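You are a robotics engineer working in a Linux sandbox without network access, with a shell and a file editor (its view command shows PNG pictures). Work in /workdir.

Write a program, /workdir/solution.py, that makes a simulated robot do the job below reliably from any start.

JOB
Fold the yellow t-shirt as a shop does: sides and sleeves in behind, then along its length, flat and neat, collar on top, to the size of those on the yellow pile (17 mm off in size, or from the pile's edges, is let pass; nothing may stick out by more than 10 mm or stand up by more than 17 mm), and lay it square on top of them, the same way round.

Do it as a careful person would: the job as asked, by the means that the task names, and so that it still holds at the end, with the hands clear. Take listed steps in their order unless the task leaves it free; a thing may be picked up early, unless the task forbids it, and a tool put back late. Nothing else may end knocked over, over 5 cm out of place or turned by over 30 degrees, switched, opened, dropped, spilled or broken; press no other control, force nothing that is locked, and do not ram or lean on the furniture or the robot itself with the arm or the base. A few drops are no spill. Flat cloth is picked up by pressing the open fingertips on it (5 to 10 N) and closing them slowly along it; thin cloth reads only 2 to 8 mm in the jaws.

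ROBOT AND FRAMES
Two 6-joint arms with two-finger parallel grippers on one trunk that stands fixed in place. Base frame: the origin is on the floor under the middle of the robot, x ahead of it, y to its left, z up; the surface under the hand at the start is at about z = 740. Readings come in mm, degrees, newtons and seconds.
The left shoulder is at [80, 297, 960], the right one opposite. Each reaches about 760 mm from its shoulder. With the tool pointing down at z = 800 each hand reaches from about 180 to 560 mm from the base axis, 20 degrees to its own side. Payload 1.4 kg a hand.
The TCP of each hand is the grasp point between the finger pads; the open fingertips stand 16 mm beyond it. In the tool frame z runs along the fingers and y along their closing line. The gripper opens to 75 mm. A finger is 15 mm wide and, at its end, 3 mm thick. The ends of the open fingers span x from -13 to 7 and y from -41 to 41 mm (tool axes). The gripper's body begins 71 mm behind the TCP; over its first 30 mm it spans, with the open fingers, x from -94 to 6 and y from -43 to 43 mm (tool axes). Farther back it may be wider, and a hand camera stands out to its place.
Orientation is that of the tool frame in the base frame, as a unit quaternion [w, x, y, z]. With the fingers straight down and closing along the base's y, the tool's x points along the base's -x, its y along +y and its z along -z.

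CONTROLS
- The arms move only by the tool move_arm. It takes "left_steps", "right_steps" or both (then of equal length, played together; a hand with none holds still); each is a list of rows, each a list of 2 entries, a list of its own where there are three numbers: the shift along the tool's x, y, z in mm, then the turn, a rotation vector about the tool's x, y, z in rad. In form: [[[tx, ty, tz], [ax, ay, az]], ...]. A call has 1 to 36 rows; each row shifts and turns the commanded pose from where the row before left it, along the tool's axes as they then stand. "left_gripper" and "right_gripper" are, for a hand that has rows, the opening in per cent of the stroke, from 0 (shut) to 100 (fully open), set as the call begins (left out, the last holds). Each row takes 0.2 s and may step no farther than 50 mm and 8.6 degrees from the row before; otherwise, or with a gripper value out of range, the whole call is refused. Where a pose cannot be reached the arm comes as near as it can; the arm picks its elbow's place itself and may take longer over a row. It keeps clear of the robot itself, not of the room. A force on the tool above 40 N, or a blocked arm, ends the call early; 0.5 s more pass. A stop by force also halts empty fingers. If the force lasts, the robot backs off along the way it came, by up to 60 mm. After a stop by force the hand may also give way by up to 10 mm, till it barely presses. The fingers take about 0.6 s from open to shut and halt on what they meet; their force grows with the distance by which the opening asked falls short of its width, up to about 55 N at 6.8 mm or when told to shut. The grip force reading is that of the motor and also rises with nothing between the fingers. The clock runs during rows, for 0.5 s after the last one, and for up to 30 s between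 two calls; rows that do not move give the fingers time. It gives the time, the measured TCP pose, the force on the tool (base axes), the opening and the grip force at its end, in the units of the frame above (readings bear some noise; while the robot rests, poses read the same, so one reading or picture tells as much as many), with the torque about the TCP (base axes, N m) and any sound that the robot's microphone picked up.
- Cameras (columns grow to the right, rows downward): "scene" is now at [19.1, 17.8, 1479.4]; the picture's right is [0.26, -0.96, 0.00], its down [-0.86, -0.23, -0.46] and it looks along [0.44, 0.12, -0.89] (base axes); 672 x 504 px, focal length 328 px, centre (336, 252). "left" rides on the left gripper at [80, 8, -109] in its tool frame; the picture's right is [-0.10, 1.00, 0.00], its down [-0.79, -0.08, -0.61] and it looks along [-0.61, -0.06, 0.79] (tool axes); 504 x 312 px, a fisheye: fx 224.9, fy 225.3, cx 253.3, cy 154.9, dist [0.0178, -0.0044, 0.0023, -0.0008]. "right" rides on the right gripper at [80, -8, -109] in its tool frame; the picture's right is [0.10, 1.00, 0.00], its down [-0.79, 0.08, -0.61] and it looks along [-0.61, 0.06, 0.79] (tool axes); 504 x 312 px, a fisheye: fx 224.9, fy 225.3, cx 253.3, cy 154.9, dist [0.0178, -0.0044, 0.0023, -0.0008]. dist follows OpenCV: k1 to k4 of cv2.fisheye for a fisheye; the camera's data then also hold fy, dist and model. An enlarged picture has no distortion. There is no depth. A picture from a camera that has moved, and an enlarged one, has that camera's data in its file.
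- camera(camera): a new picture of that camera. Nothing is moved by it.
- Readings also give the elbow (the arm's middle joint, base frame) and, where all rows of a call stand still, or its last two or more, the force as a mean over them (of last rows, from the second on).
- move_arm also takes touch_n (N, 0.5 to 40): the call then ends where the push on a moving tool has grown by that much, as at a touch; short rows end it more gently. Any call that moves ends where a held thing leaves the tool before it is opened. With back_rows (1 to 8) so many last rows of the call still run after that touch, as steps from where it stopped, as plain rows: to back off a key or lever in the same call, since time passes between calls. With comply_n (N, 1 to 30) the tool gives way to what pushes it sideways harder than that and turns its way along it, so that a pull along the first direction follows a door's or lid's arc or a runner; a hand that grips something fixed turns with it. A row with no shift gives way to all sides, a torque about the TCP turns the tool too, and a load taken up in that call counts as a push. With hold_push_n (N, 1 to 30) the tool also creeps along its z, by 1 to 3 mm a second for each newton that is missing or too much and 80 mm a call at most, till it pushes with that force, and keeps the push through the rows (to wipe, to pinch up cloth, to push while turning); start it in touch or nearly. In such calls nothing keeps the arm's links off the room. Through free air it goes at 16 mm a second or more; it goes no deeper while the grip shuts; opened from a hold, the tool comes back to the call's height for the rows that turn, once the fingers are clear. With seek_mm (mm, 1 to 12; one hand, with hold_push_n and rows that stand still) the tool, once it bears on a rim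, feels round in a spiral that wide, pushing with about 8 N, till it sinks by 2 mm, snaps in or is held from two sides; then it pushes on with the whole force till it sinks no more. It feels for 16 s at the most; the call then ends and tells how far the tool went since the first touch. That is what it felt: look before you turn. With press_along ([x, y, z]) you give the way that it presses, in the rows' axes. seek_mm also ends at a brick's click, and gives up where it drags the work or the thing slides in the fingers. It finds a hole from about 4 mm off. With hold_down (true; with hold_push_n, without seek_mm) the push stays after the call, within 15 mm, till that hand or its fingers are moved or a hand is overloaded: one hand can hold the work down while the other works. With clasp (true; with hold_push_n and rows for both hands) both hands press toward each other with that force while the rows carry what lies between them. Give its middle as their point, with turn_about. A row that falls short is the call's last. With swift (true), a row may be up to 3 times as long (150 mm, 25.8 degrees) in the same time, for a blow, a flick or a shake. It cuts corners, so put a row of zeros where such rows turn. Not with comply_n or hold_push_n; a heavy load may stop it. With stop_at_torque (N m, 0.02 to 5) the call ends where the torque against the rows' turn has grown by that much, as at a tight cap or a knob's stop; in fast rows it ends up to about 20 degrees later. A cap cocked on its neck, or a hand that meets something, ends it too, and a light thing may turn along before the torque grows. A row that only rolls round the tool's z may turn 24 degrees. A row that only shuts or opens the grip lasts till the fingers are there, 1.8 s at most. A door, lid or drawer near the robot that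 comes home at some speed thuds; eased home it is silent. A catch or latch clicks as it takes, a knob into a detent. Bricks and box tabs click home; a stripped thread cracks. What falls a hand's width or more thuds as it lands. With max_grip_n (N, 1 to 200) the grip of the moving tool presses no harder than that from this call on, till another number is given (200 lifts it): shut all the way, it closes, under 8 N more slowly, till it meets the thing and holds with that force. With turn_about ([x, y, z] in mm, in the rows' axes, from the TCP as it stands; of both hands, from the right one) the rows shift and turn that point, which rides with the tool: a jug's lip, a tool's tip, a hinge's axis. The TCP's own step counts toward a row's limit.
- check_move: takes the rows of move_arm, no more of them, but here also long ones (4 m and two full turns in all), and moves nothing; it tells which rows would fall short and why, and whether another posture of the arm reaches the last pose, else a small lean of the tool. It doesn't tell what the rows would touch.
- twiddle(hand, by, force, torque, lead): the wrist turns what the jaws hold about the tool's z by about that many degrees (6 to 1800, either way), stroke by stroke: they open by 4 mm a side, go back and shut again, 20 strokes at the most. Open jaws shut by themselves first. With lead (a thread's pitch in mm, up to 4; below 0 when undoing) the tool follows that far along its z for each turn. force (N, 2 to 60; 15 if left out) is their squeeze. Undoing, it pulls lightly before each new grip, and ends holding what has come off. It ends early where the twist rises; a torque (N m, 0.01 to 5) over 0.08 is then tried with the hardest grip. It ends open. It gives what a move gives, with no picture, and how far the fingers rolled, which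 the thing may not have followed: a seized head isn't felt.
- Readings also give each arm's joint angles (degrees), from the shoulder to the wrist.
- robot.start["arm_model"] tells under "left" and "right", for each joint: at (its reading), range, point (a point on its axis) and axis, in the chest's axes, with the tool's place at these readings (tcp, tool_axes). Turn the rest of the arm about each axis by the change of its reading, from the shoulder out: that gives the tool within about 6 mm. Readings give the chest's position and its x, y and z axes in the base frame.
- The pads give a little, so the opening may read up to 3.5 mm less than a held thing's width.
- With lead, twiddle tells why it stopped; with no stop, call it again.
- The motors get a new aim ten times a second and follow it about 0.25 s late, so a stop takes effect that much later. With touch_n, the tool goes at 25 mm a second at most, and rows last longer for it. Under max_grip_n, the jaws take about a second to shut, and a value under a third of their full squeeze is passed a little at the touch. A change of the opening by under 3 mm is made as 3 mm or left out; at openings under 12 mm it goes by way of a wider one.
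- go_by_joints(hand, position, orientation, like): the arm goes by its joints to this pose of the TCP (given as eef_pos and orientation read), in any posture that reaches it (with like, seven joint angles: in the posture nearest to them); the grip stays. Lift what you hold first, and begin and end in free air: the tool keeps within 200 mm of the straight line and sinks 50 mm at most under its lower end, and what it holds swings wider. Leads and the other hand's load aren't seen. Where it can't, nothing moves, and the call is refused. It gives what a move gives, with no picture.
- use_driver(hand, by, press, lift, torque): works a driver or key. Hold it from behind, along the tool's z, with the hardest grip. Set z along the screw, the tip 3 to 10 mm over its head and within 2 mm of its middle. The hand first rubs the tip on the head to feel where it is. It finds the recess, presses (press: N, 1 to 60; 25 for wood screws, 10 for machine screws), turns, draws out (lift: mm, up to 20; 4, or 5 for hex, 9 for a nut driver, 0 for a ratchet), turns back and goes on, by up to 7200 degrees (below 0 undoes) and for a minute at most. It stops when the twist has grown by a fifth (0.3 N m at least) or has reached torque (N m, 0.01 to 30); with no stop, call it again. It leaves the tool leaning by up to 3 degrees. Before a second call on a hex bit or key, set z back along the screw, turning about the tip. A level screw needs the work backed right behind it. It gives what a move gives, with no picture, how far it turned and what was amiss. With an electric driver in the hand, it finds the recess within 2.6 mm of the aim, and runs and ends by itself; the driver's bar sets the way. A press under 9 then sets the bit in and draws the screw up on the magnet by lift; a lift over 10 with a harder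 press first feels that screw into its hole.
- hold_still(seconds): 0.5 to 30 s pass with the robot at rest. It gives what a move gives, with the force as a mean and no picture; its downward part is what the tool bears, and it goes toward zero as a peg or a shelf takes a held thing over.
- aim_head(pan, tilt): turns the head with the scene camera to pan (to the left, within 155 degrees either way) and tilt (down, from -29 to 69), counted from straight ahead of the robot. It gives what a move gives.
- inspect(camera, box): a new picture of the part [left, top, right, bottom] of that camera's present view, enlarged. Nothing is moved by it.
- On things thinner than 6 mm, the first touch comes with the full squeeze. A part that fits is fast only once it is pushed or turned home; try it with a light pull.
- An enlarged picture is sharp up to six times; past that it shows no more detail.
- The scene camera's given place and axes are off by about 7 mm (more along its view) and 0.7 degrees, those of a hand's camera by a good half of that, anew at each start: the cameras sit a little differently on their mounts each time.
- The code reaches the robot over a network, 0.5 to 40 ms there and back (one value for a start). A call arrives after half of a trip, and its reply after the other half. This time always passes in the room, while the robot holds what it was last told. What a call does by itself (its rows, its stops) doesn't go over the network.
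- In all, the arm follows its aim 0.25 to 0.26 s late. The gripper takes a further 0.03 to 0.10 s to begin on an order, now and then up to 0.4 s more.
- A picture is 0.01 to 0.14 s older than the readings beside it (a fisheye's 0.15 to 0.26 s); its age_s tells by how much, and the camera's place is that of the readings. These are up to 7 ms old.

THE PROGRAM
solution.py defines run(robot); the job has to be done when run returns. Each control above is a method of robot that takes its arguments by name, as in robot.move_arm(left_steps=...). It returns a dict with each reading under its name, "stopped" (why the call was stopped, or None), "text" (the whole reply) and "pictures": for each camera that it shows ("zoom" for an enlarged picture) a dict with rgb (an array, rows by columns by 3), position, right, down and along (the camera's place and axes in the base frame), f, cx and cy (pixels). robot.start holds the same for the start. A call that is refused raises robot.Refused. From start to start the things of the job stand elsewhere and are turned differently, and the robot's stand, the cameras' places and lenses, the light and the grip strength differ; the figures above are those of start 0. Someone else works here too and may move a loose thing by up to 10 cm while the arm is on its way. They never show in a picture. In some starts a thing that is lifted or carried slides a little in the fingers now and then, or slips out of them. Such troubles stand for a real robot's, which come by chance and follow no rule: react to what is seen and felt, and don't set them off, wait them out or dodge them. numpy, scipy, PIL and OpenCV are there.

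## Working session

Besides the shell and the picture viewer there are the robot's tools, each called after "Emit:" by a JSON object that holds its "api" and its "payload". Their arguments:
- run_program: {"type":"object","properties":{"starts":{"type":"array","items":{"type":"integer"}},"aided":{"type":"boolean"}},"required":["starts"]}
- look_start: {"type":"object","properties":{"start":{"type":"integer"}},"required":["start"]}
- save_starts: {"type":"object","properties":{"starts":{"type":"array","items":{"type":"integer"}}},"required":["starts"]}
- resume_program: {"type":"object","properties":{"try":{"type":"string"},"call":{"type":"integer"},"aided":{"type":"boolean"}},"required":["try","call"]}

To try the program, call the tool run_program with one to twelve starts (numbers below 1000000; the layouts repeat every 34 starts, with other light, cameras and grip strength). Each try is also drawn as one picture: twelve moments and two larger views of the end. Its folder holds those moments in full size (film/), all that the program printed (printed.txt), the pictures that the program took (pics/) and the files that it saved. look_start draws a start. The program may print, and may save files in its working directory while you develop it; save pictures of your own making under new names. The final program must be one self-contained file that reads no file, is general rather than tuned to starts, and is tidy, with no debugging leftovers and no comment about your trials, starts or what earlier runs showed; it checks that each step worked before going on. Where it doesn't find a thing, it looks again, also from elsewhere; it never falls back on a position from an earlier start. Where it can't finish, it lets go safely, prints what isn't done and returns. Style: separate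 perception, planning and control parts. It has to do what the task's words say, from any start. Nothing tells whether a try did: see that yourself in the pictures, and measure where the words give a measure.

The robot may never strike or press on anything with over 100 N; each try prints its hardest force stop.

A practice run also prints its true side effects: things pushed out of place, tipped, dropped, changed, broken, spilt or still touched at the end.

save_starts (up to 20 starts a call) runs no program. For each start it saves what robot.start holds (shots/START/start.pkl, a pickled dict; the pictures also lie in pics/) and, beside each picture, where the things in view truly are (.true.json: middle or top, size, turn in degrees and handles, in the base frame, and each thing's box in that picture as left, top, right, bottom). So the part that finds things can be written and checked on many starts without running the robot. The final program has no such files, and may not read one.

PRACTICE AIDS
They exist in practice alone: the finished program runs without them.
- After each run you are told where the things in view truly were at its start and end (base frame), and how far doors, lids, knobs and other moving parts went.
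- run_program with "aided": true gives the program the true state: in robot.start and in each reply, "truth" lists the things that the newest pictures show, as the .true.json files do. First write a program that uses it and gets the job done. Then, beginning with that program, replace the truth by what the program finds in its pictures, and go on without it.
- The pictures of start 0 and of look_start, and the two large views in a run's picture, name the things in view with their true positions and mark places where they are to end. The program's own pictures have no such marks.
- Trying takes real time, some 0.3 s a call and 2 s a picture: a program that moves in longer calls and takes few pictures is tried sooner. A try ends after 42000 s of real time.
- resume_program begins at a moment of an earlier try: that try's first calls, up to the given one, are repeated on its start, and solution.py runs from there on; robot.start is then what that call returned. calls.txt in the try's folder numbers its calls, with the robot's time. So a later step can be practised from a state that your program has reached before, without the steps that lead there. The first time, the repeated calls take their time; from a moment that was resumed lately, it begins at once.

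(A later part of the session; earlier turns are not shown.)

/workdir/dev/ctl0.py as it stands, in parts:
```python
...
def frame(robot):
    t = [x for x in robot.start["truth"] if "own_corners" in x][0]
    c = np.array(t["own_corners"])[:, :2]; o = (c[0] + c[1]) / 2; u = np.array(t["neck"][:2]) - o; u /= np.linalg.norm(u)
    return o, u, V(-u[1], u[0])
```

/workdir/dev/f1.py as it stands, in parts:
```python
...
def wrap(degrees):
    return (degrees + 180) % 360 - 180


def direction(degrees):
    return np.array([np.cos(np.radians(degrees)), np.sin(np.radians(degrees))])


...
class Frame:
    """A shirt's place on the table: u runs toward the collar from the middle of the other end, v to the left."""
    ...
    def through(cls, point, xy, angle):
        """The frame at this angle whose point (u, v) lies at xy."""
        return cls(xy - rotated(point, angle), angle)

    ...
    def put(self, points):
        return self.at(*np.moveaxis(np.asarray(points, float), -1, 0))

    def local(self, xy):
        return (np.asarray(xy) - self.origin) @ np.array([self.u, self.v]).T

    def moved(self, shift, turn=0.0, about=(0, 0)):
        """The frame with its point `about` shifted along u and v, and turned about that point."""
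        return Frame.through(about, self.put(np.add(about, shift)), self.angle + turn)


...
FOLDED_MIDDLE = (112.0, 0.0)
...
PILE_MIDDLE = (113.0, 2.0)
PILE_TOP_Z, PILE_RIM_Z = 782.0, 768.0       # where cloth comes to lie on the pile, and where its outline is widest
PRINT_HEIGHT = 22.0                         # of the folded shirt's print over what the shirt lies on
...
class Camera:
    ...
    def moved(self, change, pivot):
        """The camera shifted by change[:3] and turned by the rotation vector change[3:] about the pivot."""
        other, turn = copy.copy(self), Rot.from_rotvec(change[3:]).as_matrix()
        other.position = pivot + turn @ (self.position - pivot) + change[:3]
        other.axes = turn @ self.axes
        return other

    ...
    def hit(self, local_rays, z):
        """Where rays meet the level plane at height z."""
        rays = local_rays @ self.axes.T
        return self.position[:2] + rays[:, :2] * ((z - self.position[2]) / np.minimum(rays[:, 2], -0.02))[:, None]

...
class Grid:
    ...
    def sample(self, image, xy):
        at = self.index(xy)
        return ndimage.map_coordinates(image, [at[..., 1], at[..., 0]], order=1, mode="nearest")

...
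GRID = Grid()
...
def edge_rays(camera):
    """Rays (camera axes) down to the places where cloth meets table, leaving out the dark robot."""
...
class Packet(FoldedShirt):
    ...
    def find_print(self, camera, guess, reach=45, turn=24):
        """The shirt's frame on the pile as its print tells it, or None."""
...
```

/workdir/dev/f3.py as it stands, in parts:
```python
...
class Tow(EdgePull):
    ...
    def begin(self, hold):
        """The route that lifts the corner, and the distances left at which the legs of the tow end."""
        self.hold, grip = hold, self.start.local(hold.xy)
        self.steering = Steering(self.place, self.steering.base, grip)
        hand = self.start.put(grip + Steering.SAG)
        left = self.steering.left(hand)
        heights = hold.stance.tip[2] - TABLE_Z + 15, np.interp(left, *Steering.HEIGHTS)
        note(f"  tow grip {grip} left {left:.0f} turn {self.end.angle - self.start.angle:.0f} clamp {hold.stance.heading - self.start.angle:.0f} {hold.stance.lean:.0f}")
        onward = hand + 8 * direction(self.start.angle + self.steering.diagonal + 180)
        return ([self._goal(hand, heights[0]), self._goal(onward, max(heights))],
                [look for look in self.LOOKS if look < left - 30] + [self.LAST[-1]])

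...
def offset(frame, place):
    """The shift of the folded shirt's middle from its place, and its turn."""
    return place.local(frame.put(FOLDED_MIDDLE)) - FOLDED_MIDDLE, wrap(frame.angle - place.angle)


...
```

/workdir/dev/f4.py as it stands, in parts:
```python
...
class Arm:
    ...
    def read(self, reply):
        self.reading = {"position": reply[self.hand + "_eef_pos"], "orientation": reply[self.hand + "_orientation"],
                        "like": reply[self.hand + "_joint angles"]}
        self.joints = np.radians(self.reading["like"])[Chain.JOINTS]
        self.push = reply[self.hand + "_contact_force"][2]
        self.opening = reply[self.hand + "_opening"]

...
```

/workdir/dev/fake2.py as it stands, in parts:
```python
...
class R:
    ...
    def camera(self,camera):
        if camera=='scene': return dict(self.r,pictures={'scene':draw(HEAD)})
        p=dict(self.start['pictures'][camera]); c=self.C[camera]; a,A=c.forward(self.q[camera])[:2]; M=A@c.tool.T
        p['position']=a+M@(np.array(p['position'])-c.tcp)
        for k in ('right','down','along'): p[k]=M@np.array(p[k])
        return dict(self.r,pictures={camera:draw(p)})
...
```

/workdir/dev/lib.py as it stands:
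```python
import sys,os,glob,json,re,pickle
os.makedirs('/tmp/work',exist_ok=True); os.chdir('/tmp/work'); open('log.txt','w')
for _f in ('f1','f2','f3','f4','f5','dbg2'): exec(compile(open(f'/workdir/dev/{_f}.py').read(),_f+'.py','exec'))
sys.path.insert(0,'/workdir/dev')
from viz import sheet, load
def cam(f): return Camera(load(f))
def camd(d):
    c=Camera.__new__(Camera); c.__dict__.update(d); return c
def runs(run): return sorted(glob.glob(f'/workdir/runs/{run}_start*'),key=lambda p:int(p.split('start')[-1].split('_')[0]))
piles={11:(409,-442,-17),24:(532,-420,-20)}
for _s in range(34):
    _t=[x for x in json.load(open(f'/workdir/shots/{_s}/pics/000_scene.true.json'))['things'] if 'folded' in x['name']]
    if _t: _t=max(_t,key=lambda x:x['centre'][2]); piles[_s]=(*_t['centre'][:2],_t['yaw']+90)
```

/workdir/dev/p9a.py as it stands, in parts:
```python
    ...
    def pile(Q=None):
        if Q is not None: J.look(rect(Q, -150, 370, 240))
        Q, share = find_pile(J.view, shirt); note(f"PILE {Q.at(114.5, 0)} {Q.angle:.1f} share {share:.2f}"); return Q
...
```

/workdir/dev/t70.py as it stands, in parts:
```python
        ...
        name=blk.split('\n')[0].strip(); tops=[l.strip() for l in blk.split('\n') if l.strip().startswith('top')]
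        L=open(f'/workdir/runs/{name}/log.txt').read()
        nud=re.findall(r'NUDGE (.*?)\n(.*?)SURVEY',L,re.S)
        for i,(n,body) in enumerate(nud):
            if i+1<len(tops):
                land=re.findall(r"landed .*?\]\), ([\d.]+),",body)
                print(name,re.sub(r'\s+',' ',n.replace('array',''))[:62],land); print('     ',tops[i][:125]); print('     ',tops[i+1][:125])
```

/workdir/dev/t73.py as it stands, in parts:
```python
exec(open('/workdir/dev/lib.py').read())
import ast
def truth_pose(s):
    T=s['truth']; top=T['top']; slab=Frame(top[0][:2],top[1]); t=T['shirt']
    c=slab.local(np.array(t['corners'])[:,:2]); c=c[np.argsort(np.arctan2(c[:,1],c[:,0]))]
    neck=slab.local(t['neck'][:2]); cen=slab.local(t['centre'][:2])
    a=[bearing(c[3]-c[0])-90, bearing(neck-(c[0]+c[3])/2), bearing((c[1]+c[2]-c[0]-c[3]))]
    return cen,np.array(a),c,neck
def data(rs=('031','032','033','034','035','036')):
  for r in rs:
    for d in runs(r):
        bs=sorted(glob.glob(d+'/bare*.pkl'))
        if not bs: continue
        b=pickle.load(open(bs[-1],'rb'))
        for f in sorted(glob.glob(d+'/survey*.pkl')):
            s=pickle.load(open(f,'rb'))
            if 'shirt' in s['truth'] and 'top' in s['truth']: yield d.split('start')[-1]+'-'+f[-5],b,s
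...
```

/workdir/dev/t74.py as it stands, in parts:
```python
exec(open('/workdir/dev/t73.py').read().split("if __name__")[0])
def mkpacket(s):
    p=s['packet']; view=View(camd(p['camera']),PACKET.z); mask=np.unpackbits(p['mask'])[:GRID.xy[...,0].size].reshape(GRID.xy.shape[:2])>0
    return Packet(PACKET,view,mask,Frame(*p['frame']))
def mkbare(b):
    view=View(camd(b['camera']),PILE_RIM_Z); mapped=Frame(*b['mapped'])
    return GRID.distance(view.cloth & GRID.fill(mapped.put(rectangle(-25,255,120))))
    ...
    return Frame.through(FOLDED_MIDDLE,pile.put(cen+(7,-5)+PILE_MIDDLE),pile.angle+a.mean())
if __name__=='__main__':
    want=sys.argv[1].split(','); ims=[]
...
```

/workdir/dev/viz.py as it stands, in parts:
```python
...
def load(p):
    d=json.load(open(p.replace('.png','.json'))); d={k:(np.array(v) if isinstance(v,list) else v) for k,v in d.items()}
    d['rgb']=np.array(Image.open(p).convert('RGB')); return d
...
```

View /tmp/a.png

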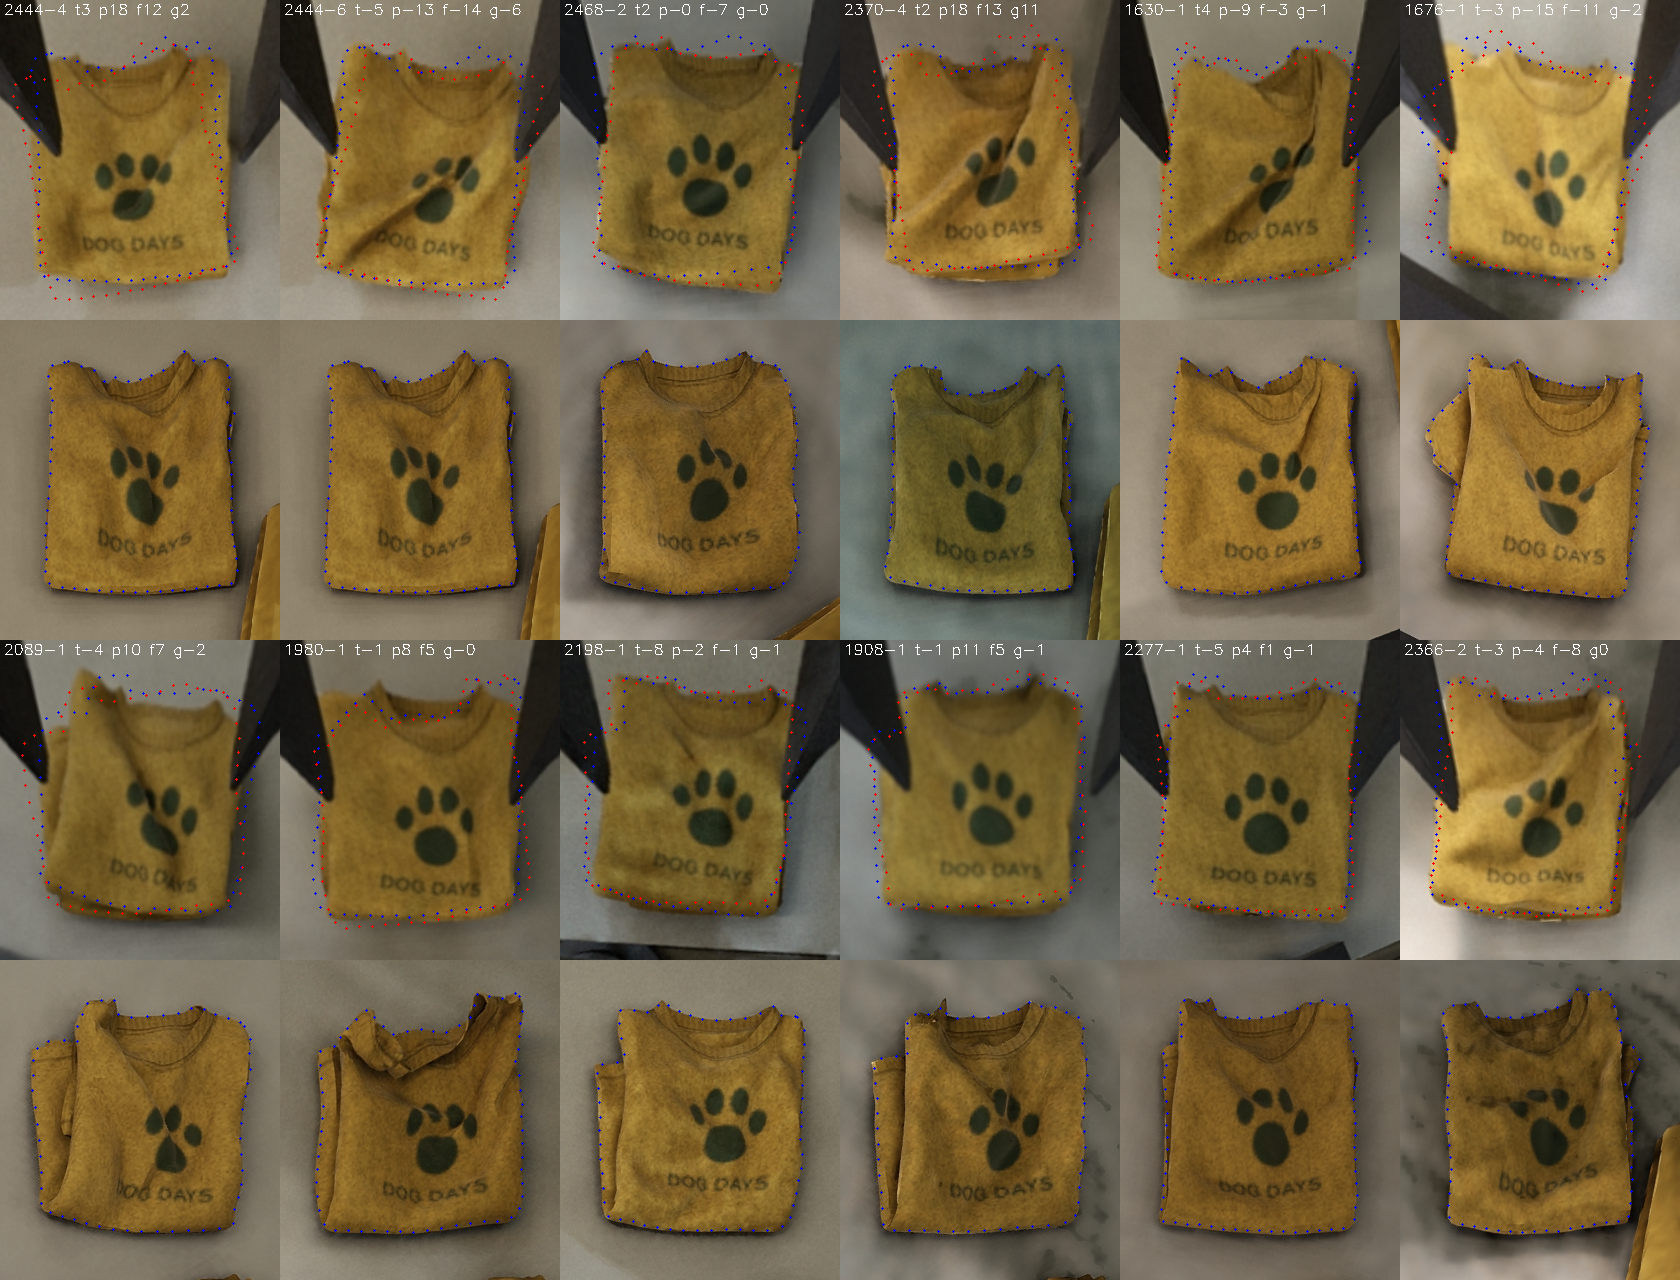

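```bash
cd /workdir/dev; cat > t75.py <<'EOF'
exec(open('/workdir/dev/t74.py').read().split("if __name__")[0])
out=[]
steps=np.arange(-22,23,2.0); angs=np.arange(-22,23,2.0)
moves=np.stack(np.meshgrid(steps,steps,angs,indexing='ij'),-1).reshape(-1,3)
for n,b,s in data():
    cen,a,c4,neck=truth_pose(s)
    if not s['found'] or np.abs(cen).max()>45: continue
    P=mkpacket(s); camera=camd(s['camera']); pile=Frame(*s['pile']); bare=mkbare(b); guess=Frame(*s['guess'])
    printed=P.find_print(camera,guess)
    if printed is None: continue
    score=float(open('log.txt').read().split('score ')[-1].split()[0])
    rays=edge_rays(camera)
    heights=np.interp(printed.local(camera.hit(rays,PILE_TOP_Z+12))[:,0],(150,215),(PRINT_HEIGHT-2,7))
    edge=printed.local(camera.hit(rays,PILE_TOP_Z+heights))-FOLDED_MIDDLE
    to_pile=GRID.sample(bare,camera.hit(rays,PILE_RIM_Z))
    near=np.nonzero((np.minimum(to_pile,GRID.sample(P.field,P.frame.put(edge+FOLDED_MIDDLE)))<25)&(to_pile>-8))[0]
    if len(near)<100: print('few',n); continue
    k=near[np.linspace(0,len(near)-1,100).astype(int)]
    edge,to_pile=edge[k],to_pile[k]
    (u,v),(cos,sin)=np.moveaxis(edge-moves[:,None,:2],-1,0),direction(moves[:,2:])
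    pts=np.stack([u*cos+v*sin,v*cos-u*sin],-1)
    g=GRID.sample(P.field,P.frame.put(pts+FOLDED_MIDDLE)).astype(np.float16)
    out.append(dict(n=n,g=g,to_pile=to_pile,edge=edge,printed=(printed.origin,printed.angle),guess=s['guess'],pile=s['pile'],cen=cen,a=a,score=score,found=s['found'],first=n.endswith('-1')))
pickle.dump((moves,out),open('/tmp/work/vol.pkl','wb'))
print(len(out))
EOF
time python3 t75.py
```

```text
Traceback (most recent call last):
  File "/workdir/dev/t75.py", line 1, in <module>
    exec(open('/workdir/dev/t74.py').read().split("if __name__")[0])
    ~~~~^^^^^^^^^^^^^^^^^^^^^^^^^^^^^^^^^^^^^^^^^^^^^^^^^^^^^^^^^^^^
  File "<string>", line 1
    exec(open('/workdir/dev/t73.py').read().split("
                                                  ^
SyntaxError: unterminated string literal (detected at line 1)

real	0m0.035s
user	0m0.026s
sys	0m0.009s
```

```bash
cd /workdir/dev; sed -i '1s/.*/exec(open("\/workdir\/dev\/t74.py").read().split("\\nif __name__")[0])/' t75.py; time python3 t75.py
```

```text
142
real	2m7.032s
user	2m11.104s
sys	0m4.969s
```

```bash
cd /workdir/dev; cat > t76.py <<'EOF'
exec(open('/workdir/dev/lib.py').read())
moves,out=pickle.load(open('/tmp/work/vol.pkl','rb'))
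BAD=('2089-2','2089-4','2264','2298','2332','2342','2400','2378','2468','2444-6','2404-2')
out=[o for o in out if not o['n'].startswith(BAD)]
print(len(out))
for o in out:
    pr=Frame(*o['printed']); pile=Frame(*o['pile']); g=Frame(*o['guess'])
    o['p']=np.r_[pile.local(pr.put(FOLDED_MIDDLE))-PILE_MIDDLE,wrap(pr.angle-pile.angle)]
    o['gs']=np.r_[pile.local(g.put(FOLDED_MIDDLE))-PILE_MIDDLE,wrap(g.angle-pile.angle)]
    o['t']=np.r_[o['cen'],o['a'].mean()]
    r=np.radians(o['p'][2]); R=np.array([[np.cos(r),np.sin(r)],[-np.sin(r),np.cos(r)]])
    o['poses']=np.c_[o['p'][:2]+moves[:,:2]@R,o['p'][2]+moves[:,2]]
def show(name,E):
    E=np.array(E); print(f"{name:50s} mean {E.mean(0)} sd {np.round(E.std(0),2).tolist()} n>5deg {(np.abs(E[:,2]-np.median(E[:,2]))>5).sum()} max {np.abs(E[:,2]).max():.1f}")
show('print',[o['p']-o['t'] for o in out]); show('guess',[o['gs']-o['t'] for o in out])
def cost(o,scale,inside=1.0):
    gaps=np.minimum(o['g'].astype(np.float32),o['to_pile'].astype(np.float32))
    return np.log1p((gaps/scale)**2).mean(1)
if __name__=='__main__':
  for scale in 3,4,6:
    C=[cost(o,scale) for o in out]
    for w in 12,20,30:
      for sp,sa,sg in (7,4,1e3),(7,7,1e3),(7,7,7),(7,10,7),(5,7,7),(10,7,7),(7,6,10):
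        E=[]
        for o,c in zip(out,C):
            k=w*c+((moves/(sp,sp,sa))**2).sum(1)/2+((o['poses'][:,2]-o['gs'][2])/sg)**2/2
            E.append(np.average(o['poses'],0,np.exp(k.min()-k))-o['t'])
        show(f"scale {scale} w {w} {sp,sa,sg}",E)
EOF
time python3 t76.py
```

```text
120
print                                              mean [ 1.4 -5.4  3.7] sd [4.37, 5.81, 4.72] n>5deg 26 max 15.8
guess                                              mean [ 3.8 -8.5  0.9] sd [6.32, 9.19, 3.16] n>5deg 16 max 9.2
scale 3 w 12 (7, 4, 1000.0)                        mean [ 6.4 -5.   1.2] sd [4.1, 3.59, 2.89] n>5deg 12 max 10.4
scale 3 w 12 (7, 7, 1000.0)                        mean [ 6.4 -5.4  0.4] sd [4.2, 3.46, 2.71] n>5deg 8 max 8.1
scale 3 w 12 (7, 7, 7)                             mean [ 6.4 -5.4  0.5] sd [4.19, 3.48, 2.52] n>5deg 5 max 8.0
scale 3 w 12 (7, 10, 7)                            mean [ 6.4 -5.5  0.2] sd [4.23, 3.45, 2.57] n>5deg 5 max 8.1
scale 3 w 12 (5, 7, 7)                             mean [ 5.5 -5.3  0.4] sd [3.84, 3.53, 2.54] n>5deg 5 max 8.3
scale 3 w 12 (10, 7, 7)                            mean [ 7.1 -5.4  0.5] sd [4.54, 3.66, 2.49] n>5deg 4 max 7.7
scale 3 w 12 (7, 6, 10)                            mean [ 6.4 -5.3  0.6] sd [4.17, 3.49, 2.58] n>5deg 7 max 8.0
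scale 3 w 20 (7, 4, 1000.0)                        mean [ 6.8 -5.3  0.8] sd [4.52, 3.76, 2.72] n>5deg 7 max 8.0
scale 3 w 20 (7, 7, 1000.0)                        mean [ 6.8 -5.6  0.2] sd [4.67, 3.63, 2.85] n>5deg 9 max 8.3
scale 3 w 20 (7, 7, 7)                             mean [ 6.8 -5.6  0.2] sd [4.67, 3.65, 2.72] n>5deg 8 max 8.1
scale 3 w 20 (7, 10, 7)                            mean [ 6.8 -5.7  0.1] sd [4.71, 3.64, 2.79] n>5deg 8 max 8.2
scale 3 w 20 (5, 7, 7)                             mean [ 6.1 -5.5  0.2] sd [4.21, 3.51, 2.74] n>5deg 9 max 8.4
scale 3 w 20 (10, 7, 7)                            mean [ 7.3 -5.6  0.2] sd [4.99, 3.85, 2.71] n>5deg 7 max 7.9
scale 3 w 20 (7, 6, 10)                            mean [ 6.8 -5.6  0.3] sd [4.64, 3.66, 2.74] n>5deg 9 max 8.1
scale 3 w 30 (7, 4, 1000.0)                        mean [ 7.  -5.5  0.4] sd [4.93, 3.85, 2.79] n>5deg 8 max 8.1
scale 3 w 30 (7, 7, 1000.0)                        mean [ 7.  -5.7  0. ] sd [5.09, 3.81, 2.97] n>5deg 12 max 8.3
scale 3 w 30 (7, 7, 7)                             mean [ 7.  -5.7  0.1] sd [5.09, 3.82, 2.88] n>5deg 11 max 8.2
scale 3 w 30 (7, 10, 7)                            mean [ 7.  -5.8 -0. ] sd [5.13, 3.82, 2.93] n>5deg 13 max 8.2
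scale 3 w 30 (5, 7, 7)                             mean [ 6.5 -5.7  0. ] sd [4.64, 3.63, 2.88] n>5deg 11 max 8.4
scale 3 w 30 (10, 7, 7)                            mean [ 7.4 -5.7  0.1] sd [5.32, 4.0, 2.9] n>5deg 14 max 8.0
scale 3 w 30 (7, 6, 10)                            mean [ 7.  -5.7  0.1] sd [5.06, 3.81, 2.89] n>5deg 11 max 8.2
scale 4 w 12 (7, 4, 1000.0)                        mean [ 6.3 -4.9  1.4] sd [4.04, 3.5, 3.01] n>5deg 12 max 10.8
scale 4 w 12 (7, 7, 1000.0)                        mean [ 6.3 -5.3  0.6] sd [4.1, 3.4, 2.69] n>5deg 8 max 8.1
scale 4 w 12 (7, 7, 7)                             mean [ 6.3 -5.3  0.6] sd [4.09, 3.41, 2.47] n>5deg 4 max 7.9
scale 4 w 12 (7, 10, 7)                            mean [ 6.3 -5.4  0.3] sd [4.12, 3.39, 2.51] n>5deg 5 max 8.1
scale 4 w 12 (5, 7, 7)                             mean [ 5.4 -5.3  0.5] sd [3.79, 3.51, 2.5] n>5deg 5 max 8.2
scale 4 w 12 (10, 7, 7)                            mean [ 7.1 -5.3  0.7] sd [4.42, 3.58, 2.44] n>5deg 3 max 7.7
scale 4 w 12 (7, 6, 10)                            mean [ 6.3 -5.2  0.7] sd [4.08, 3.42, 2.56] n>5deg 8 max 7.9
scale 4 w 20 (7, 4, 1000.0)                        mean [ 6.8 -5.2  0.9] sd [4.38, 3.67, 2.72] n>5deg 9 max 8.0
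scale 4 w 20 (7, 7, 1000.0)                        mean [ 6.8 -5.5  0.3] sd [4.51, 3.53, 2.8] n>5deg 9 max 8.3
scale 4 w 20 (7, 7, 7)                             mean [ 6.8 -5.5  0.3] sd [4.51, 3.55, 2.64] n>5deg 6 max 8.2
scale 4 w 20 (7, 10, 7)                            mean [ 6.8 -5.6  0.2] sd [4.55, 3.53, 2.71] n>5deg 8 max 8.3
scale 4 w 20 (5, 7, 7)                             mean [ 6.  -5.5  0.3] sd [4.08, 3.44, 2.67] n>5deg 7 max 8.4
scale 4 w 20 (10, 7, 7)                            mean [ 7.3 -5.5  0.4] sd [4.84, 3.75, 2.62] n>5deg 6 max 8.0
scale 4 w 20 (7, 6, 10)                            mean [ 6.8 -5.5  0.4] sd [4.48, 3.55, 2.67] n>5deg 5 max 8.2
scale 4 w 30 (7, 4, 1000.0)                        mean [ 7.1 -5.4  0.6] sd [4.73, 3.76, 2.73] n>5deg 7 max 8.2
scale 4 w 30 (7, 7, 1000.0)                        mean [ 7.1 -5.6  0.1] sd [4.88, 3.69, 2.91] n>5deg 11 max 8.4
scale 4 w 30 (7, 7, 7)                             mean [ 7.1 -5.6  0.2] sd [4.88, 3.7, 2.79] n>5deg 8 max 8.3
scale 4 w 30 (7, 10, 7)                            mean [ 7.1 -5.7  0. ] sd [4.92, 3.7, 2.86] n>5deg 12 max 8.4
scale 4 w 30 (5, 7, 7)                             mean [ 6.5 -5.6  0.1] sd [4.45, 3.5, 2.81] n>5deg 10 max 8.5
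scale 4 w 30 (10, 7, 7)                            mean [ 7.5 -5.6  0.2] sd [5.15, 3.9, 2.8] n>5deg 9 max 8.2
scale 4 w 30 (7, 6, 10)                            mean [ 7.1 -5.6  0.2] sd [4.85, 3.7, 2.8] n>5deg 10 max 8.3
scale 6 w 12 (7, 4, 1000.0)                        mean [ 6.  -4.9  1.7] sd [3.96, 3.44, 3.25] n>5deg 17 max 11.3
scale 6 w 12 (7, 7, 1000.0)                        mean [ 6.1 -5.2  0.8] sd [3.98, 3.36, 2.7] n>5deg 7 max 8.0
scale 6 w 12 (7, 7, 7)                             mean [ 6.1 -5.2  0.8] sd [3.96, 3.36, 2.43] n>5deg 5 max 7.8
scale 6 w 12 (7, 10, 7)                            mean [ 6.1 -5.3  0.5] sd [3.98, 3.34, 2.42] n>5deg 3 max 7.9
scale 6 w 12 (5, 7, 7)                             mean [ 5.  -5.3  0.7] sd [3.75, 3.57, 2.46] n>5deg 5 max 7.9
scale 6 w 12 (10, 7, 7)                            mean [ 7.  -5.2  0.9] sd [4.25, 3.46, 2.4] n>5deg 5 max 7.6
scale 6 w 12 (7, 6, 10)                            mean [ 6.1 -5.2  1. ] sd [3.96, 3.37, 2.57] n>5deg 7 max 7.8
scale 6 w 20 (7, 4, 1000.0)                        mean [ 6.7 -5.   1.2] sd [4.2, 3.54, 2.8] n>5deg 10 max 9.3
scale 6 w 20 (7, 7, 1000.0)                        mean [ 6.7 -5.4  0.5] sd [4.29, 3.42, 2.73] n>5deg 8 max 8.3
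scale 6 w 20 (7, 7, 7)                             mean [ 6.7 -5.4  0.5] sd [4.28, 3.43, 2.54] n>5deg 5 max 8.1
scale 6 w 20 (7, 10, 7)                            mean [ 6.7 -5.5  0.3] sd [4.31, 3.4, 2.6] n>5deg 6 max 8.2
scale 6 w 20 (5, 7, 7)                             mean [ 5.8 -5.4  0.4] sd [3.93, 3.39, 2.57] n>5deg 5 max 8.3
scale 6 w 20 (10, 7, 7)                            mean [ 7.4 -5.4  0.6] sd [4.59, 3.63, 2.51] n>5deg 4 max 8.0
scale 6 w 20 (7, 6, 10)                            mean [ 6.7 -5.3  0.6] sd [4.26, 3.44, 2.59] n>5deg 6 max 8.1
scale 6 w 30 (7, 4, 1000.0)                        mean [ 7.  -5.2  0.9] sd [4.48, 3.65, 2.7] n>5deg 6 max 8.1
scale 6 w 30 (7, 7, 1000.0)                        mean [ 7.  -5.5  0.3] sd [4.6, 3.54, 2.82] n>5deg 11 max 8.4
scale 6 w 30 (7, 7, 7)                             mean [ 7.  -5.5  0.3] sd [4.59, 3.55, 2.67] n>5deg 6 max 8.3
scale 6 w 30 (7, 10, 7)                            mean [ 7.  -5.6  0.2] sd [4.63, 3.54, 2.75] n>5deg 9 max 8.4
scale 6 w 30 (5, 7, 7)                             mean [ 6.3 -5.5  0.3] sd [4.19, 3.39, 2.7] n>5deg 8 max 8.4
scale 6 w 30 (10, 7, 7)                            mean [ 7.5 -5.5  0.3] sd [4.89, 3.76, 2.66] n>5deg 5 max 8.2
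scale 6 w 30 (7, 6, 10)                            mean [ 7.  -5.5  0.4] sd [4.57, 3.56, 2.69] n>5deg 5 max 8.3
real	0m7.009s
user	0m6.727s
sys	0m0.420s
```

```bash
cd /workdir/dev; cat > t77.py <<'EOF'
exec(open('/workdir/dev/t73.py').read().split("if __name__")[0])
rows=[]
for r in ('031','032','033','034','035','036'):
  for d in runs(r):
    S=[pickle.load(open(f,'rb')) for f in sorted(glob.glob(d+'/survey*.pkl'))]
    L=open(d+'/log.txt').read()
    nud=re.findall(r'NUDGE (.*?)\n(.*?)SURVEY',L,re.S)
    if len(S)!=len(nud)+1: continue
    for i,(n,body) in enumerate(nud):
        if 'flatten' in n or 'tow grip' in body: continue
        x=[float(v) for v in re.findall(r'-?\d+\.?\d*(?:e-?\d+)?',n)]
        side,gu,gv,du,dv,turn=x[:6]
        land=re.findall(r"landed .*?\]\), ([\d.]+),",body)
        try: (c0,a0,k0,_),(c1,a1,k1,_)=truth_pose(S[i]),truth_pose(S[i+1])
        except Exception as e: continue
        F0=Frame.through(FOLDED_MIDDLE,c0,a0.mean()); F1=Frame.through(FOLDED_MIDDLE,c1,a1.mean())
        g=np.array([gu,gv]); plan=Frame((0,0),0).moved((du,dv),turn,FOLDED_MIDDLE)
        D=plan.put(g)-g; A=F0.local(F1.put(g))-g
        sh,tn=offset(F1,F0)
        e=D/np.linalg.norm(D)
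        print(f"{d.split('start')[-1]}-{i+1} side {side:2.0f} at {gu:4.0f} hold {land[-1] if land else '-':5s} cmd grip {D} |{np.linalg.norm(D):.0f}| shift {np.array([du,dv])} turn {turn:5.1f} || got grip {A} along {A@e:5.1f} lost {np.linalg.norm(D)-A@e:5.1f} shift {sh} turn {tn:5.1f}")
EOF
python3 t77.py | sort -k3,3n -k5,5n
```

```text
1676-1 side -1 at   50 hold 8.1   cmd grip [ 11.5 -28.2] |30| shift [  0. -20.] turn   8.3 || got grip [  6.5 -25.8] along  26.3 lost   4.1 shift [ -4.5 -17.9] turn   8.0
2246-1 side -1 at   50 hold 7.5   cmd grip [  1.  -20.5] |21| shift [ -5.4 -16.1] turn   4.3 || got grip [ -2.8 -12. ] along  11.9 lost   8.7 shift [-6.8 -9.1] turn   2.7
2336-2 side -1 at   50 hold 4.3   cmd grip [-18.  -17.4] |25| shift [-18.  -17.4] turn   0.0 || got grip [-5.3 -4.1] along   6.7 lost  18.3 shift [-5.9 -3.7] turn   0.4
2342-2 side -1 at   50 hold 6.7   cmd grip [  8.5 -20.6] |22| shift [  0.7 -15. ] turn   5.6 || got grip [  0.1 -11.6] along  10.7 lost  11.6 shift [-5.2 -7.6] turn   3.8
2366-2 side -1 at   50 hold 7.4   cmd grip [  6.6 -17.6] |19| shift [  0.5 -13. ] turn   4.4 || got grip [  2.  -10.2] along  10.2 lost   8.5 shift [-3.  -6.4] turn   3.6
2412-2 side -1 at   50 hold 8.2   cmd grip [-13.7 -13.2] |19| shift [-13.7 -13.2] turn   0.0 || got grip [-12.8  -4. ] along  11.9 lost   7.1 shift [-11.1  -5.4] turn  -1.3
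2198-1 side -1 at   65 hold 6.5   cmd grip [ -8.4 -19.3] |21| shift [-10.6 -18.1] turn   1.4 || got grip [ -7.3 -11.5] along  13.5 lost   7.6 shift [ -7.1 -11.6] turn  -0.2
1829-1 side -1 at   85 hold 5.5   cmd grip [  3.2 -15. ] |15| shift [  0. -14.] turn   2.2 || got grip [ 0.4 -4. ] along   4.0 lost  11.3 shift [ 0.3 -4. ] turn   0.1
2450-1 side -1 at  100 hold 7.9   cmd grip [ -5.1 -25.5] |26| shift [ -5.1 -25.5] turn   0.0 || got grip [ -8.5 -12.4] along  13.9 lost  12.1 shift [ -6.1 -12.8] turn  -1.8
2342-4 side -1 at  125 hold 6.1   cmd grip [ -3.2 -23.4] |24| shift [ -0.4 -23. ] turn  -2.1 || got grip [-1.  -4.3] along   4.4 lost  19.2 shift [ 1.1 -4. ] turn  -1.6
2400-4 side -1 at  135 hold 3.1   cmd grip [  8.6 -22.4] |24| shift [  8.6 -22.4] turn   0.0 || got grip [-0.6 -4.8] along   4.3 lost  19.7 shift [-1.2 -5. ] turn   0.4
2126-1 side -1 at  140 hold 8.6   cmd grip [  3.8 -25.1] |25| shift [  6.5 -24.1] turn  -2.1 || got grip [  1.2 -15. ] along  15.0 lost  10.4 shift [  3.2 -14.2] turn  -1.6
2373-1 side -1 at  145 hold 8.4   cmd grip [  9.6 -17.5] |20| shift [  9.6 -17.5] turn   0.0 || got grip [ 7.8 -6.7] along   9.6 lost  10.4 shift [ 5.4 -7.7] turn   1.8
1777-1 side -1 at  150 hold 9.2   cmd grip [  0.6 -14.8] |15| shift [  3.1 -13.6] turn  -1.9 || got grip [ 1.6 -3.9] along   4.0 lost  10.9 shift [ 2.3 -3.5] turn  -0.6
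2344-1 side -1 at  155 hold 9.1   cmd grip [ -8.5 -59.5] |60| shift [  7.8 -52.4] turn -11.6 || got grip [-10.7 -46.6] along  47.6 lost  12.5 shift [  4.9 -39.7] turn -11.1
2298-1 side -1 at  160 hold 5.0   cmd grip [ -57.  -102.8] |118| shift [-11.4 -89.3] turn -30.1 || got grip [-40.8 -45.7] along  59.8 lost  57.8 shift [ -9.8 -33.7] turn -20.9
2310-1 side -1 at  165 hold 8.0   cmd grip [-31.9 -69.4] |76| shift [ -1.7 -56. ] turn -20.0 || got grip [-29.9 -54.9] along  62.4 lost  14.0 shift [ -1.5 -42.1] turn -18.8
2400-2 side -1 at  165 hold 0.0   cmd grip [ 19.2 -21.7] |29| shift [ 19.2 -21.7] turn   0.0 || got grip [0.4 0.3] along   0.1 lost  28.9 shift [-0.  0.] turn   0.3
1430-2 side -1 at  170 hold 10.5  cmd grip [ 13.9 -14.4] |20| shift [ 13.9 -14.4] turn   0.0 || got grip [  8.4 -11.6] along  14.1 lost   5.9 shift [  7.7 -12.1] turn   0.5
1481-1 side -1 at  170 hold 6.2   cmd grip [  9.7 -10.1] |14| shift [  9.7 -10.1] turn   0.0 || got grip [ 3.  -1.6] along   3.2 lost  10.8 shift [ 2.5 -1.9] turn   0.4
1908-1 side -1 at  170 hold 5.2   cmd grip [ -7.5 -18.4] |20| shift [ -0. -14.] turn  -4.7 || got grip [-3.8 -6.4] along   7.4 lost  12.5 shift [-0.1 -4.1] turn  -2.3
2089-1 side -1 at  170 hold 5.8   cmd grip [ -6.9 -17. ] |18| shift [ -0. -13.] turn  -4.2 || got grip [ -0.9 -12. ] along  11.5 lost   6.8 shift [ 3.8 -9.2] turn  -2.9
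2089-3 side -1 at  170 hold 4.8   cmd grip [ 25.7 -26.6] |37| shift [ 25.7 -26.6] turn   0.0 || got grip [  4.5 -13.9] along  13.1 lost  23.9 shift [  9.2 -11.1] turn  -2.8
2298-2 side -1 at  170 hold 5.0   cmd grip [-17.3 -46. ] |49| shift [  1.4 -35. ] turn -12.9 || got grip [-11.2 -23.8] along  26.2 lost  22.9 shift [  1. -16.] turn  -8.6
2302-1 side -1 at  170 hold 3.5   cmd grip [-101.8  -99. ] |142| shift [-31.6 -81.1] turn -42.6 || got grip [-1.  -1.6] along   1.9 lost 140.1 shift [ 1.  -0.2] turn  -1.4
2302-2 side -1 at  170 hold 3.4   cmd grip [-96.9 -96.9] |137| shift [-29.4 -78.7] turn -41.0 || got grip [ 1.1 -0.1] along  -0.6 lost 137.6 shift [ 1.  -0.2] turn   0.1
2302-3 side -1 at  170 hold 3.2   cmd grip [-95.3 -96.1] |135| shift [-28.7 -77.9] turn -40.5 || got grip [-1.9 -3. ] along   3.5 lost 131.8 shift [ 0.8 -1.2] turn  -1.9
2302-4 side -1 at  170 hold 2.7   cmd grip [-90.6 -93.8] |130| shift [-26.7 -75.4] turn -38.9 || got grip [-0.2 -1.9] along   1.5 lost 128.9 shift [ 0.8 -1.2] turn  -0.7
2308-1 side -1 at  170 hold 6.0   cmd grip [ -73.5 -107.8] |130| shift [-14.9 -88.8] turn -36.6 || got grip [-30.8 -44.9] along  54.5 lost  76.0 shift [  1.6 -29.4] turn -21.1
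2332-1 side -1 at  170 hold 4.9   cmd grip [-104.8 -103. ] |147| shift [-34.6 -84.2] turn -44.7 || got grip [-44.6 -61.5] along  74.9 lost  72.1 shift [ -5.5 -43.8] turn -25.9
2336-1 side -1 at  170 hold 7.9   cmd grip [ -81.  -117.2] |142| shift [-19.6 -97. ] turn -40.5 || got grip [17.4  4.3] along -13.5 lost 155.9 shift [11.7 -0.7] turn   4.7
2342-1 side -1 at  170 hold 7.0   cmd grip [-52.1 -91.2] |105| shift [ -7.4 -72.6] turn -29.3 || got grip [-30. -53.] along  60.9 lost  44.1 shift [  1.  -37.3] turn -20.9
2366-1 side -1 at  170 hold 5.6   cmd grip [-28.9 -60.9] |67| shift [ -0.2 -47. ] turn -18.1 || got grip [-23.  -44.6] along  50.1 lost  17.3 shift [  5.2 -30.8] turn -17.8
2370-1 side -1 at  170 hold 5.8   cmd grip [  4.3 -39.7] |40| shift [ 14.  -33.2] turn  -7.0 || got grip [  8.3 -25.5] along  26.2 lost  13.7 shift [ 14.5 -21.1] turn  -4.6
2370-2 side -1 at  170 hold 8.0   cmd grip [ -9.5 -22.8] |25| shift [ -0.9 -17. ] turn  -6.2 || got grip [-4.5 -8.4] along   9.5 lost  15.3 shift [-0.3 -5.4] turn  -3.1
2370-3 side -1 at  170 hold 9.0   cmd grip [ -3.  -11.1] |11| shift [-0.2 -9. ] turn  -2.1 || got grip [-0.6 -5.2] along   5.2 lost   6.3 shift [ 1.5 -3.7] turn  -1.5
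2376-1 side -1 at  170 hold 7.9   cmd grip [-23.4 -42.2] |48| shift [ -3.6 -30.8] turn -13.5 || got grip [-20.  -27.8] along  34.0 lost  14.3 shift [ -2.3 -17.3] turn -12.1
2378-1 side -1 at  170 hold 6.0   cmd grip [  3.9 -27.1] |27| shift [ 10.2 -22.8] turn  -4.5 || got grip [ -2.9 -14.1] along  13.5 lost  13.9 shift [  3.1 -10. ] turn  -4.3
2400-1 side -1 at  170 hold 3.4   cmd grip [ -9.9 -51.7] |53| shift [  8.3 -41.2] turn -12.3 || got grip [-1.4 -1. ] along   1.2 lost  51.5 shift [0. 0.] turn  -1.0
2400-3 side -1 at  170 hold 1.7   cmd grip [ 10.5 -22. ] |24| shift [ 13.5 -19.9] turn  -2.2 || got grip [-2.5 -5.9] along   4.3 lost  20.1 shift [ 0.5 -3.8] turn  -2.2
2404-1 side -1 at  170 hold 7.1   cmd grip [ -9.2 -51.8] |53| shift [  8.3 -41.2] turn -12.3 || got grip [ -8.1 -20.5] along  21.6 lost  31.0 shift [  4.7 -12.3] turn  -9.1
2410-1 side -1 at  170 hold 6.4   cmd grip [-26.4 -61.3] |67| shift [ -0.2 -47. ] turn -18.1 || got grip [-23.6 -39.8] along  45.9 lost  20.8 shift [  0.5 -26.3] turn -16.8
2412-1 side -1 at  170 hold 9.0   cmd grip [ -8.8 -55.7] |56| shift [  8.6 -44.2] turn -13.3 || got grip [ -6.  -45.1] along  45.5 lost  10.9 shift [ 12.  -33.4] turn -13.7
2438-2 side -1 at  170 hold 6.2   cmd grip [ -8.3 -19.9] |22| shift [ -0.7 -15. ] turn  -5.2 || got grip [-3.3 -8.3] along   8.9 lost  12.7 shift [-0.4 -6.3] turn  -2.0
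2444-2 side -1 at  170 hold 7.0   cmd grip [ -7.7 -19.9] |21| shift [ -0.7 -15. ] turn  -5.2 || got grip [-0.1 -2.9] along   2.8 lost  18.6 shift [-0.4 -3.1] turn   0.2
2444-4 side -1 at  170 hold 7.8   cmd grip [-11.9 -36.8] |39| shift [  1.9 -27.9] turn  -9.9 || got grip [-11.8 -23.5] along  26.0 lost  12.7 shift [ -0.2 -15.8] turn  -8.4
1676-2 side  1 at   50 hold 5.9   cmd grip [11.7 28.2] |30| shift [-0. 20.] turn  -8.3 || got grip [ 5.3 16.5] along  17.3 lost  13.2 shift [-2.  11.1] turn  -5.3
1980-1 side  1 at   50 hold 5.5   cmd grip [ 7.9 19.1] |21| shift [ 0. 14.] turn  -5.0 || got grip [0.7 8.9] along   8.4 lost  12.2 shift [-2.1  7. ] turn  -1.8
2089-2 side  1 at   50 hold 6.5   cmd grip [-40.2  38.9] |56| shift [-40.2  38.9] turn   0.0 || got grip [-44.   25.6] along  49.4 lost   6.5 shift [-36.4  31.8] turn   5.4
2370-4 side  1 at   50 hold 6.0   cmd grip [ 4.8 14.5] |15| shift [ 0.3 11. ] turn  -3.3 || got grip [-0.5  4.5] along   4.1 lost  11.1 shift [-1.6  3.7] turn  -0.8
2434-1 side  1 at   50 hold 5.7   cmd grip [ 8.6 20.6] |22| shift [ 0.7 15. ] turn  -5.6 || got grip [-2.1  4.4] along   3.2 lost  19.1 shift [-1.5  4.9] turn   0.5
2434-2 side  1 at   50 hold 6.5   cmd grip [ 5.  14.5] |15| shift [ 0.3 11. ] turn  -3.3 || got grip [2.4 6.7] along   7.1 lost   8.2 shift [-1.3  3.9] turn  -2.7
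2438-1 side  1 at   50 hold 5.5   cmd grip [11.3 23.6] |26| shift [ 1. 17.] turn  -6.7 || got grip [7.2 9.4] along  11.6 lost  14.6 shift [1.  5.3] turn  -4.0
2438-3 side  1 at   50 hold 5.5   cmd grip [13.4 26.6] |30| shift [ 1.3 19. ] turn  -7.8 || got grip [13.6 15.1] along  19.6 lost  10.2 shift [2.8 8.1] turn  -7.0
2444-1 side  1 at   50 hold 6.2   cmd grip [13.5 28.1] |31| shift [ 1.5 19.9] turn  -8.3 || got grip [ 8.  13.2] along  15.3 lost  15.8 shift [1.1 8.2] turn  -4.9
2444-3 side  1 at   50 hold 6.7   cmd grip [12.4 26.7] |29| shift [ 1.3 19. ] turn  -7.8 || got grip [10.4 15.9] along  18.8 lost  10.6 shift [1.2 9.4] turn  -6.5
2472-2 side  1 at   50 hold 5.3   cmd grip [ 7.4 17.5] |19| shift [ 0.5 13. ] turn  -4.4 || got grip [5.2 7. ] along   8.4 lost  10.6 shift [1.3 4.3] turn  -2.5
2472-3 side  1 at   50 hold 5.9   cmd grip [ 6.4 16. ] |17| shift [ 0.4 12. ] turn  -3.9 || got grip [8.5 9.6] along  12.0 lost   5.2 shift [2.8 5.7] turn  -3.7
2472-4 side  1 at   50 hold 7.8   cmd grip [ 8.3 19.1] |21| shift [ 0.6 14. ] turn  -5.0 || got grip [ 9.5 14. ] along  16.6 lost   4.2 shift [1.6 8.8] turn  -5.1
2506-1 side  1 at   50 hold 5.9   cmd grip [14.2 28. ] |31| shift [ 1.5 19.9] turn  -8.3 || got grip [12.2 14.2] along  18.1 lost  13.2 shift [2.4 7.7] turn  -6.5
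2546-1 side  1 at   50 hold 5.7   cmd grip [19.3 36.9] |42| shift [ 2.6 25.9] turn -11.7 || got grip [15.9 23.8] along  28.4 lost  13.2 shift [ 2.2 14.4] turn  -9.7
2468-1 side  1 at   60 hold 7.0   cmd grip [33.4 54.5] |64| shift [ 6.6 42.5] turn -17.7 || got grip [22.9 42.4] along  48.1 lost  15.8 shift [-1.6 31. ] turn -16.3
2540-1 side  1 at   60 hold 6.0   cmd grip [32.1 53.4] |62| shift [ 6.3 41.5] turn -17.2 || got grip [21.4 35.1] along  41.1 lost  21.2 shift [-0.2 24.5] turn -14.6
2478-1 side  1 at   75 hold 5.5   cmd grip [11.5 28.7] |31| shift [ 1.4 25. ] turn  -6.6 || got grip [14.2 17.9] along  21.9 lost   9.0 shift [ 4.  14.2] turn  -6.7
2275-1 side  1 at   90 hold 6.1   cmd grip [-0.1 22.5] |23| shift [-3.1 21.8] turn  -2.0 || got grip [-3.2  6.4] along   6.5 lost  16.1 shift [-2.5  6.6] turn   0.5
2275-2 side  1 at  145 hold 6.4   cmd grip [-2.1 17.3] |17| shift [ 1.6 15.9] turn   2.6 || got grip [-3.7  5.8] along   6.2 lost  11.2 shift [-0.1  4.5] turn   2.5
1430-1 side  1 at  170 hold 8.6   cmd grip [13.2 13.7] |19| shift [13.2 13.7] turn   0.0 || got grip [11.1  3.3] along  10.1 lost   9.0 shift [6.2 7.1] turn  -3.6
1430-3 side  1 at  170 hold 8.8   cmd grip [-6.6 18.5] |20| shift [ 0. 14.] turn   4.7 || got grip [-0.3 11.1] along  10.6 lost   9.1 shift [3.3 8.6] turn   2.5
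2342-3 side  1 at  170 hold 4.5   cmd grip [-24.5  43.5] |50| shift [-3.9 31.8] turn  14.0 || got grip [-9. 24.] along  25.4 lost  24.6 shift [ 5.2 15.3] turn   9.9
2472-1 side  1 at  170 hold 6.1   cmd grip [41.7 43.1] |60| shift [41.7 43.1] turn   0.0 || got grip [36.9 27.8] along  45.7 lost  14.3 shift [33.4 30.5] turn  -2.6
2480-1 side  1 at  170 hold 6.1   cmd grip [ 9.7 10.1] |14| shift [ 9.7 10.1] turn   0.0 || got grip [5.4 3. ] along   5.9 lost   8.1 shift [3.4 4.5] turn  -1.5
2512-1 side  1 at  170 hold 7.4   cmd grip [14.6 15.1] |21| shift [14.6 15.1] turn   0.0 || got grip [13.6  2. ] along  10.9 lost  10.2 shift [7.3 7.3] turn  -5.0
2540-2 side  1 at  170 hold 7.2   cmd grip [-1.8 24. ] |24| shift [ 5.2 19.3] turn   5.0 || got grip [-4.2 15. ] along  15.2 lost   8.9 shift [ 2.6 10.3] turn   4.9
```

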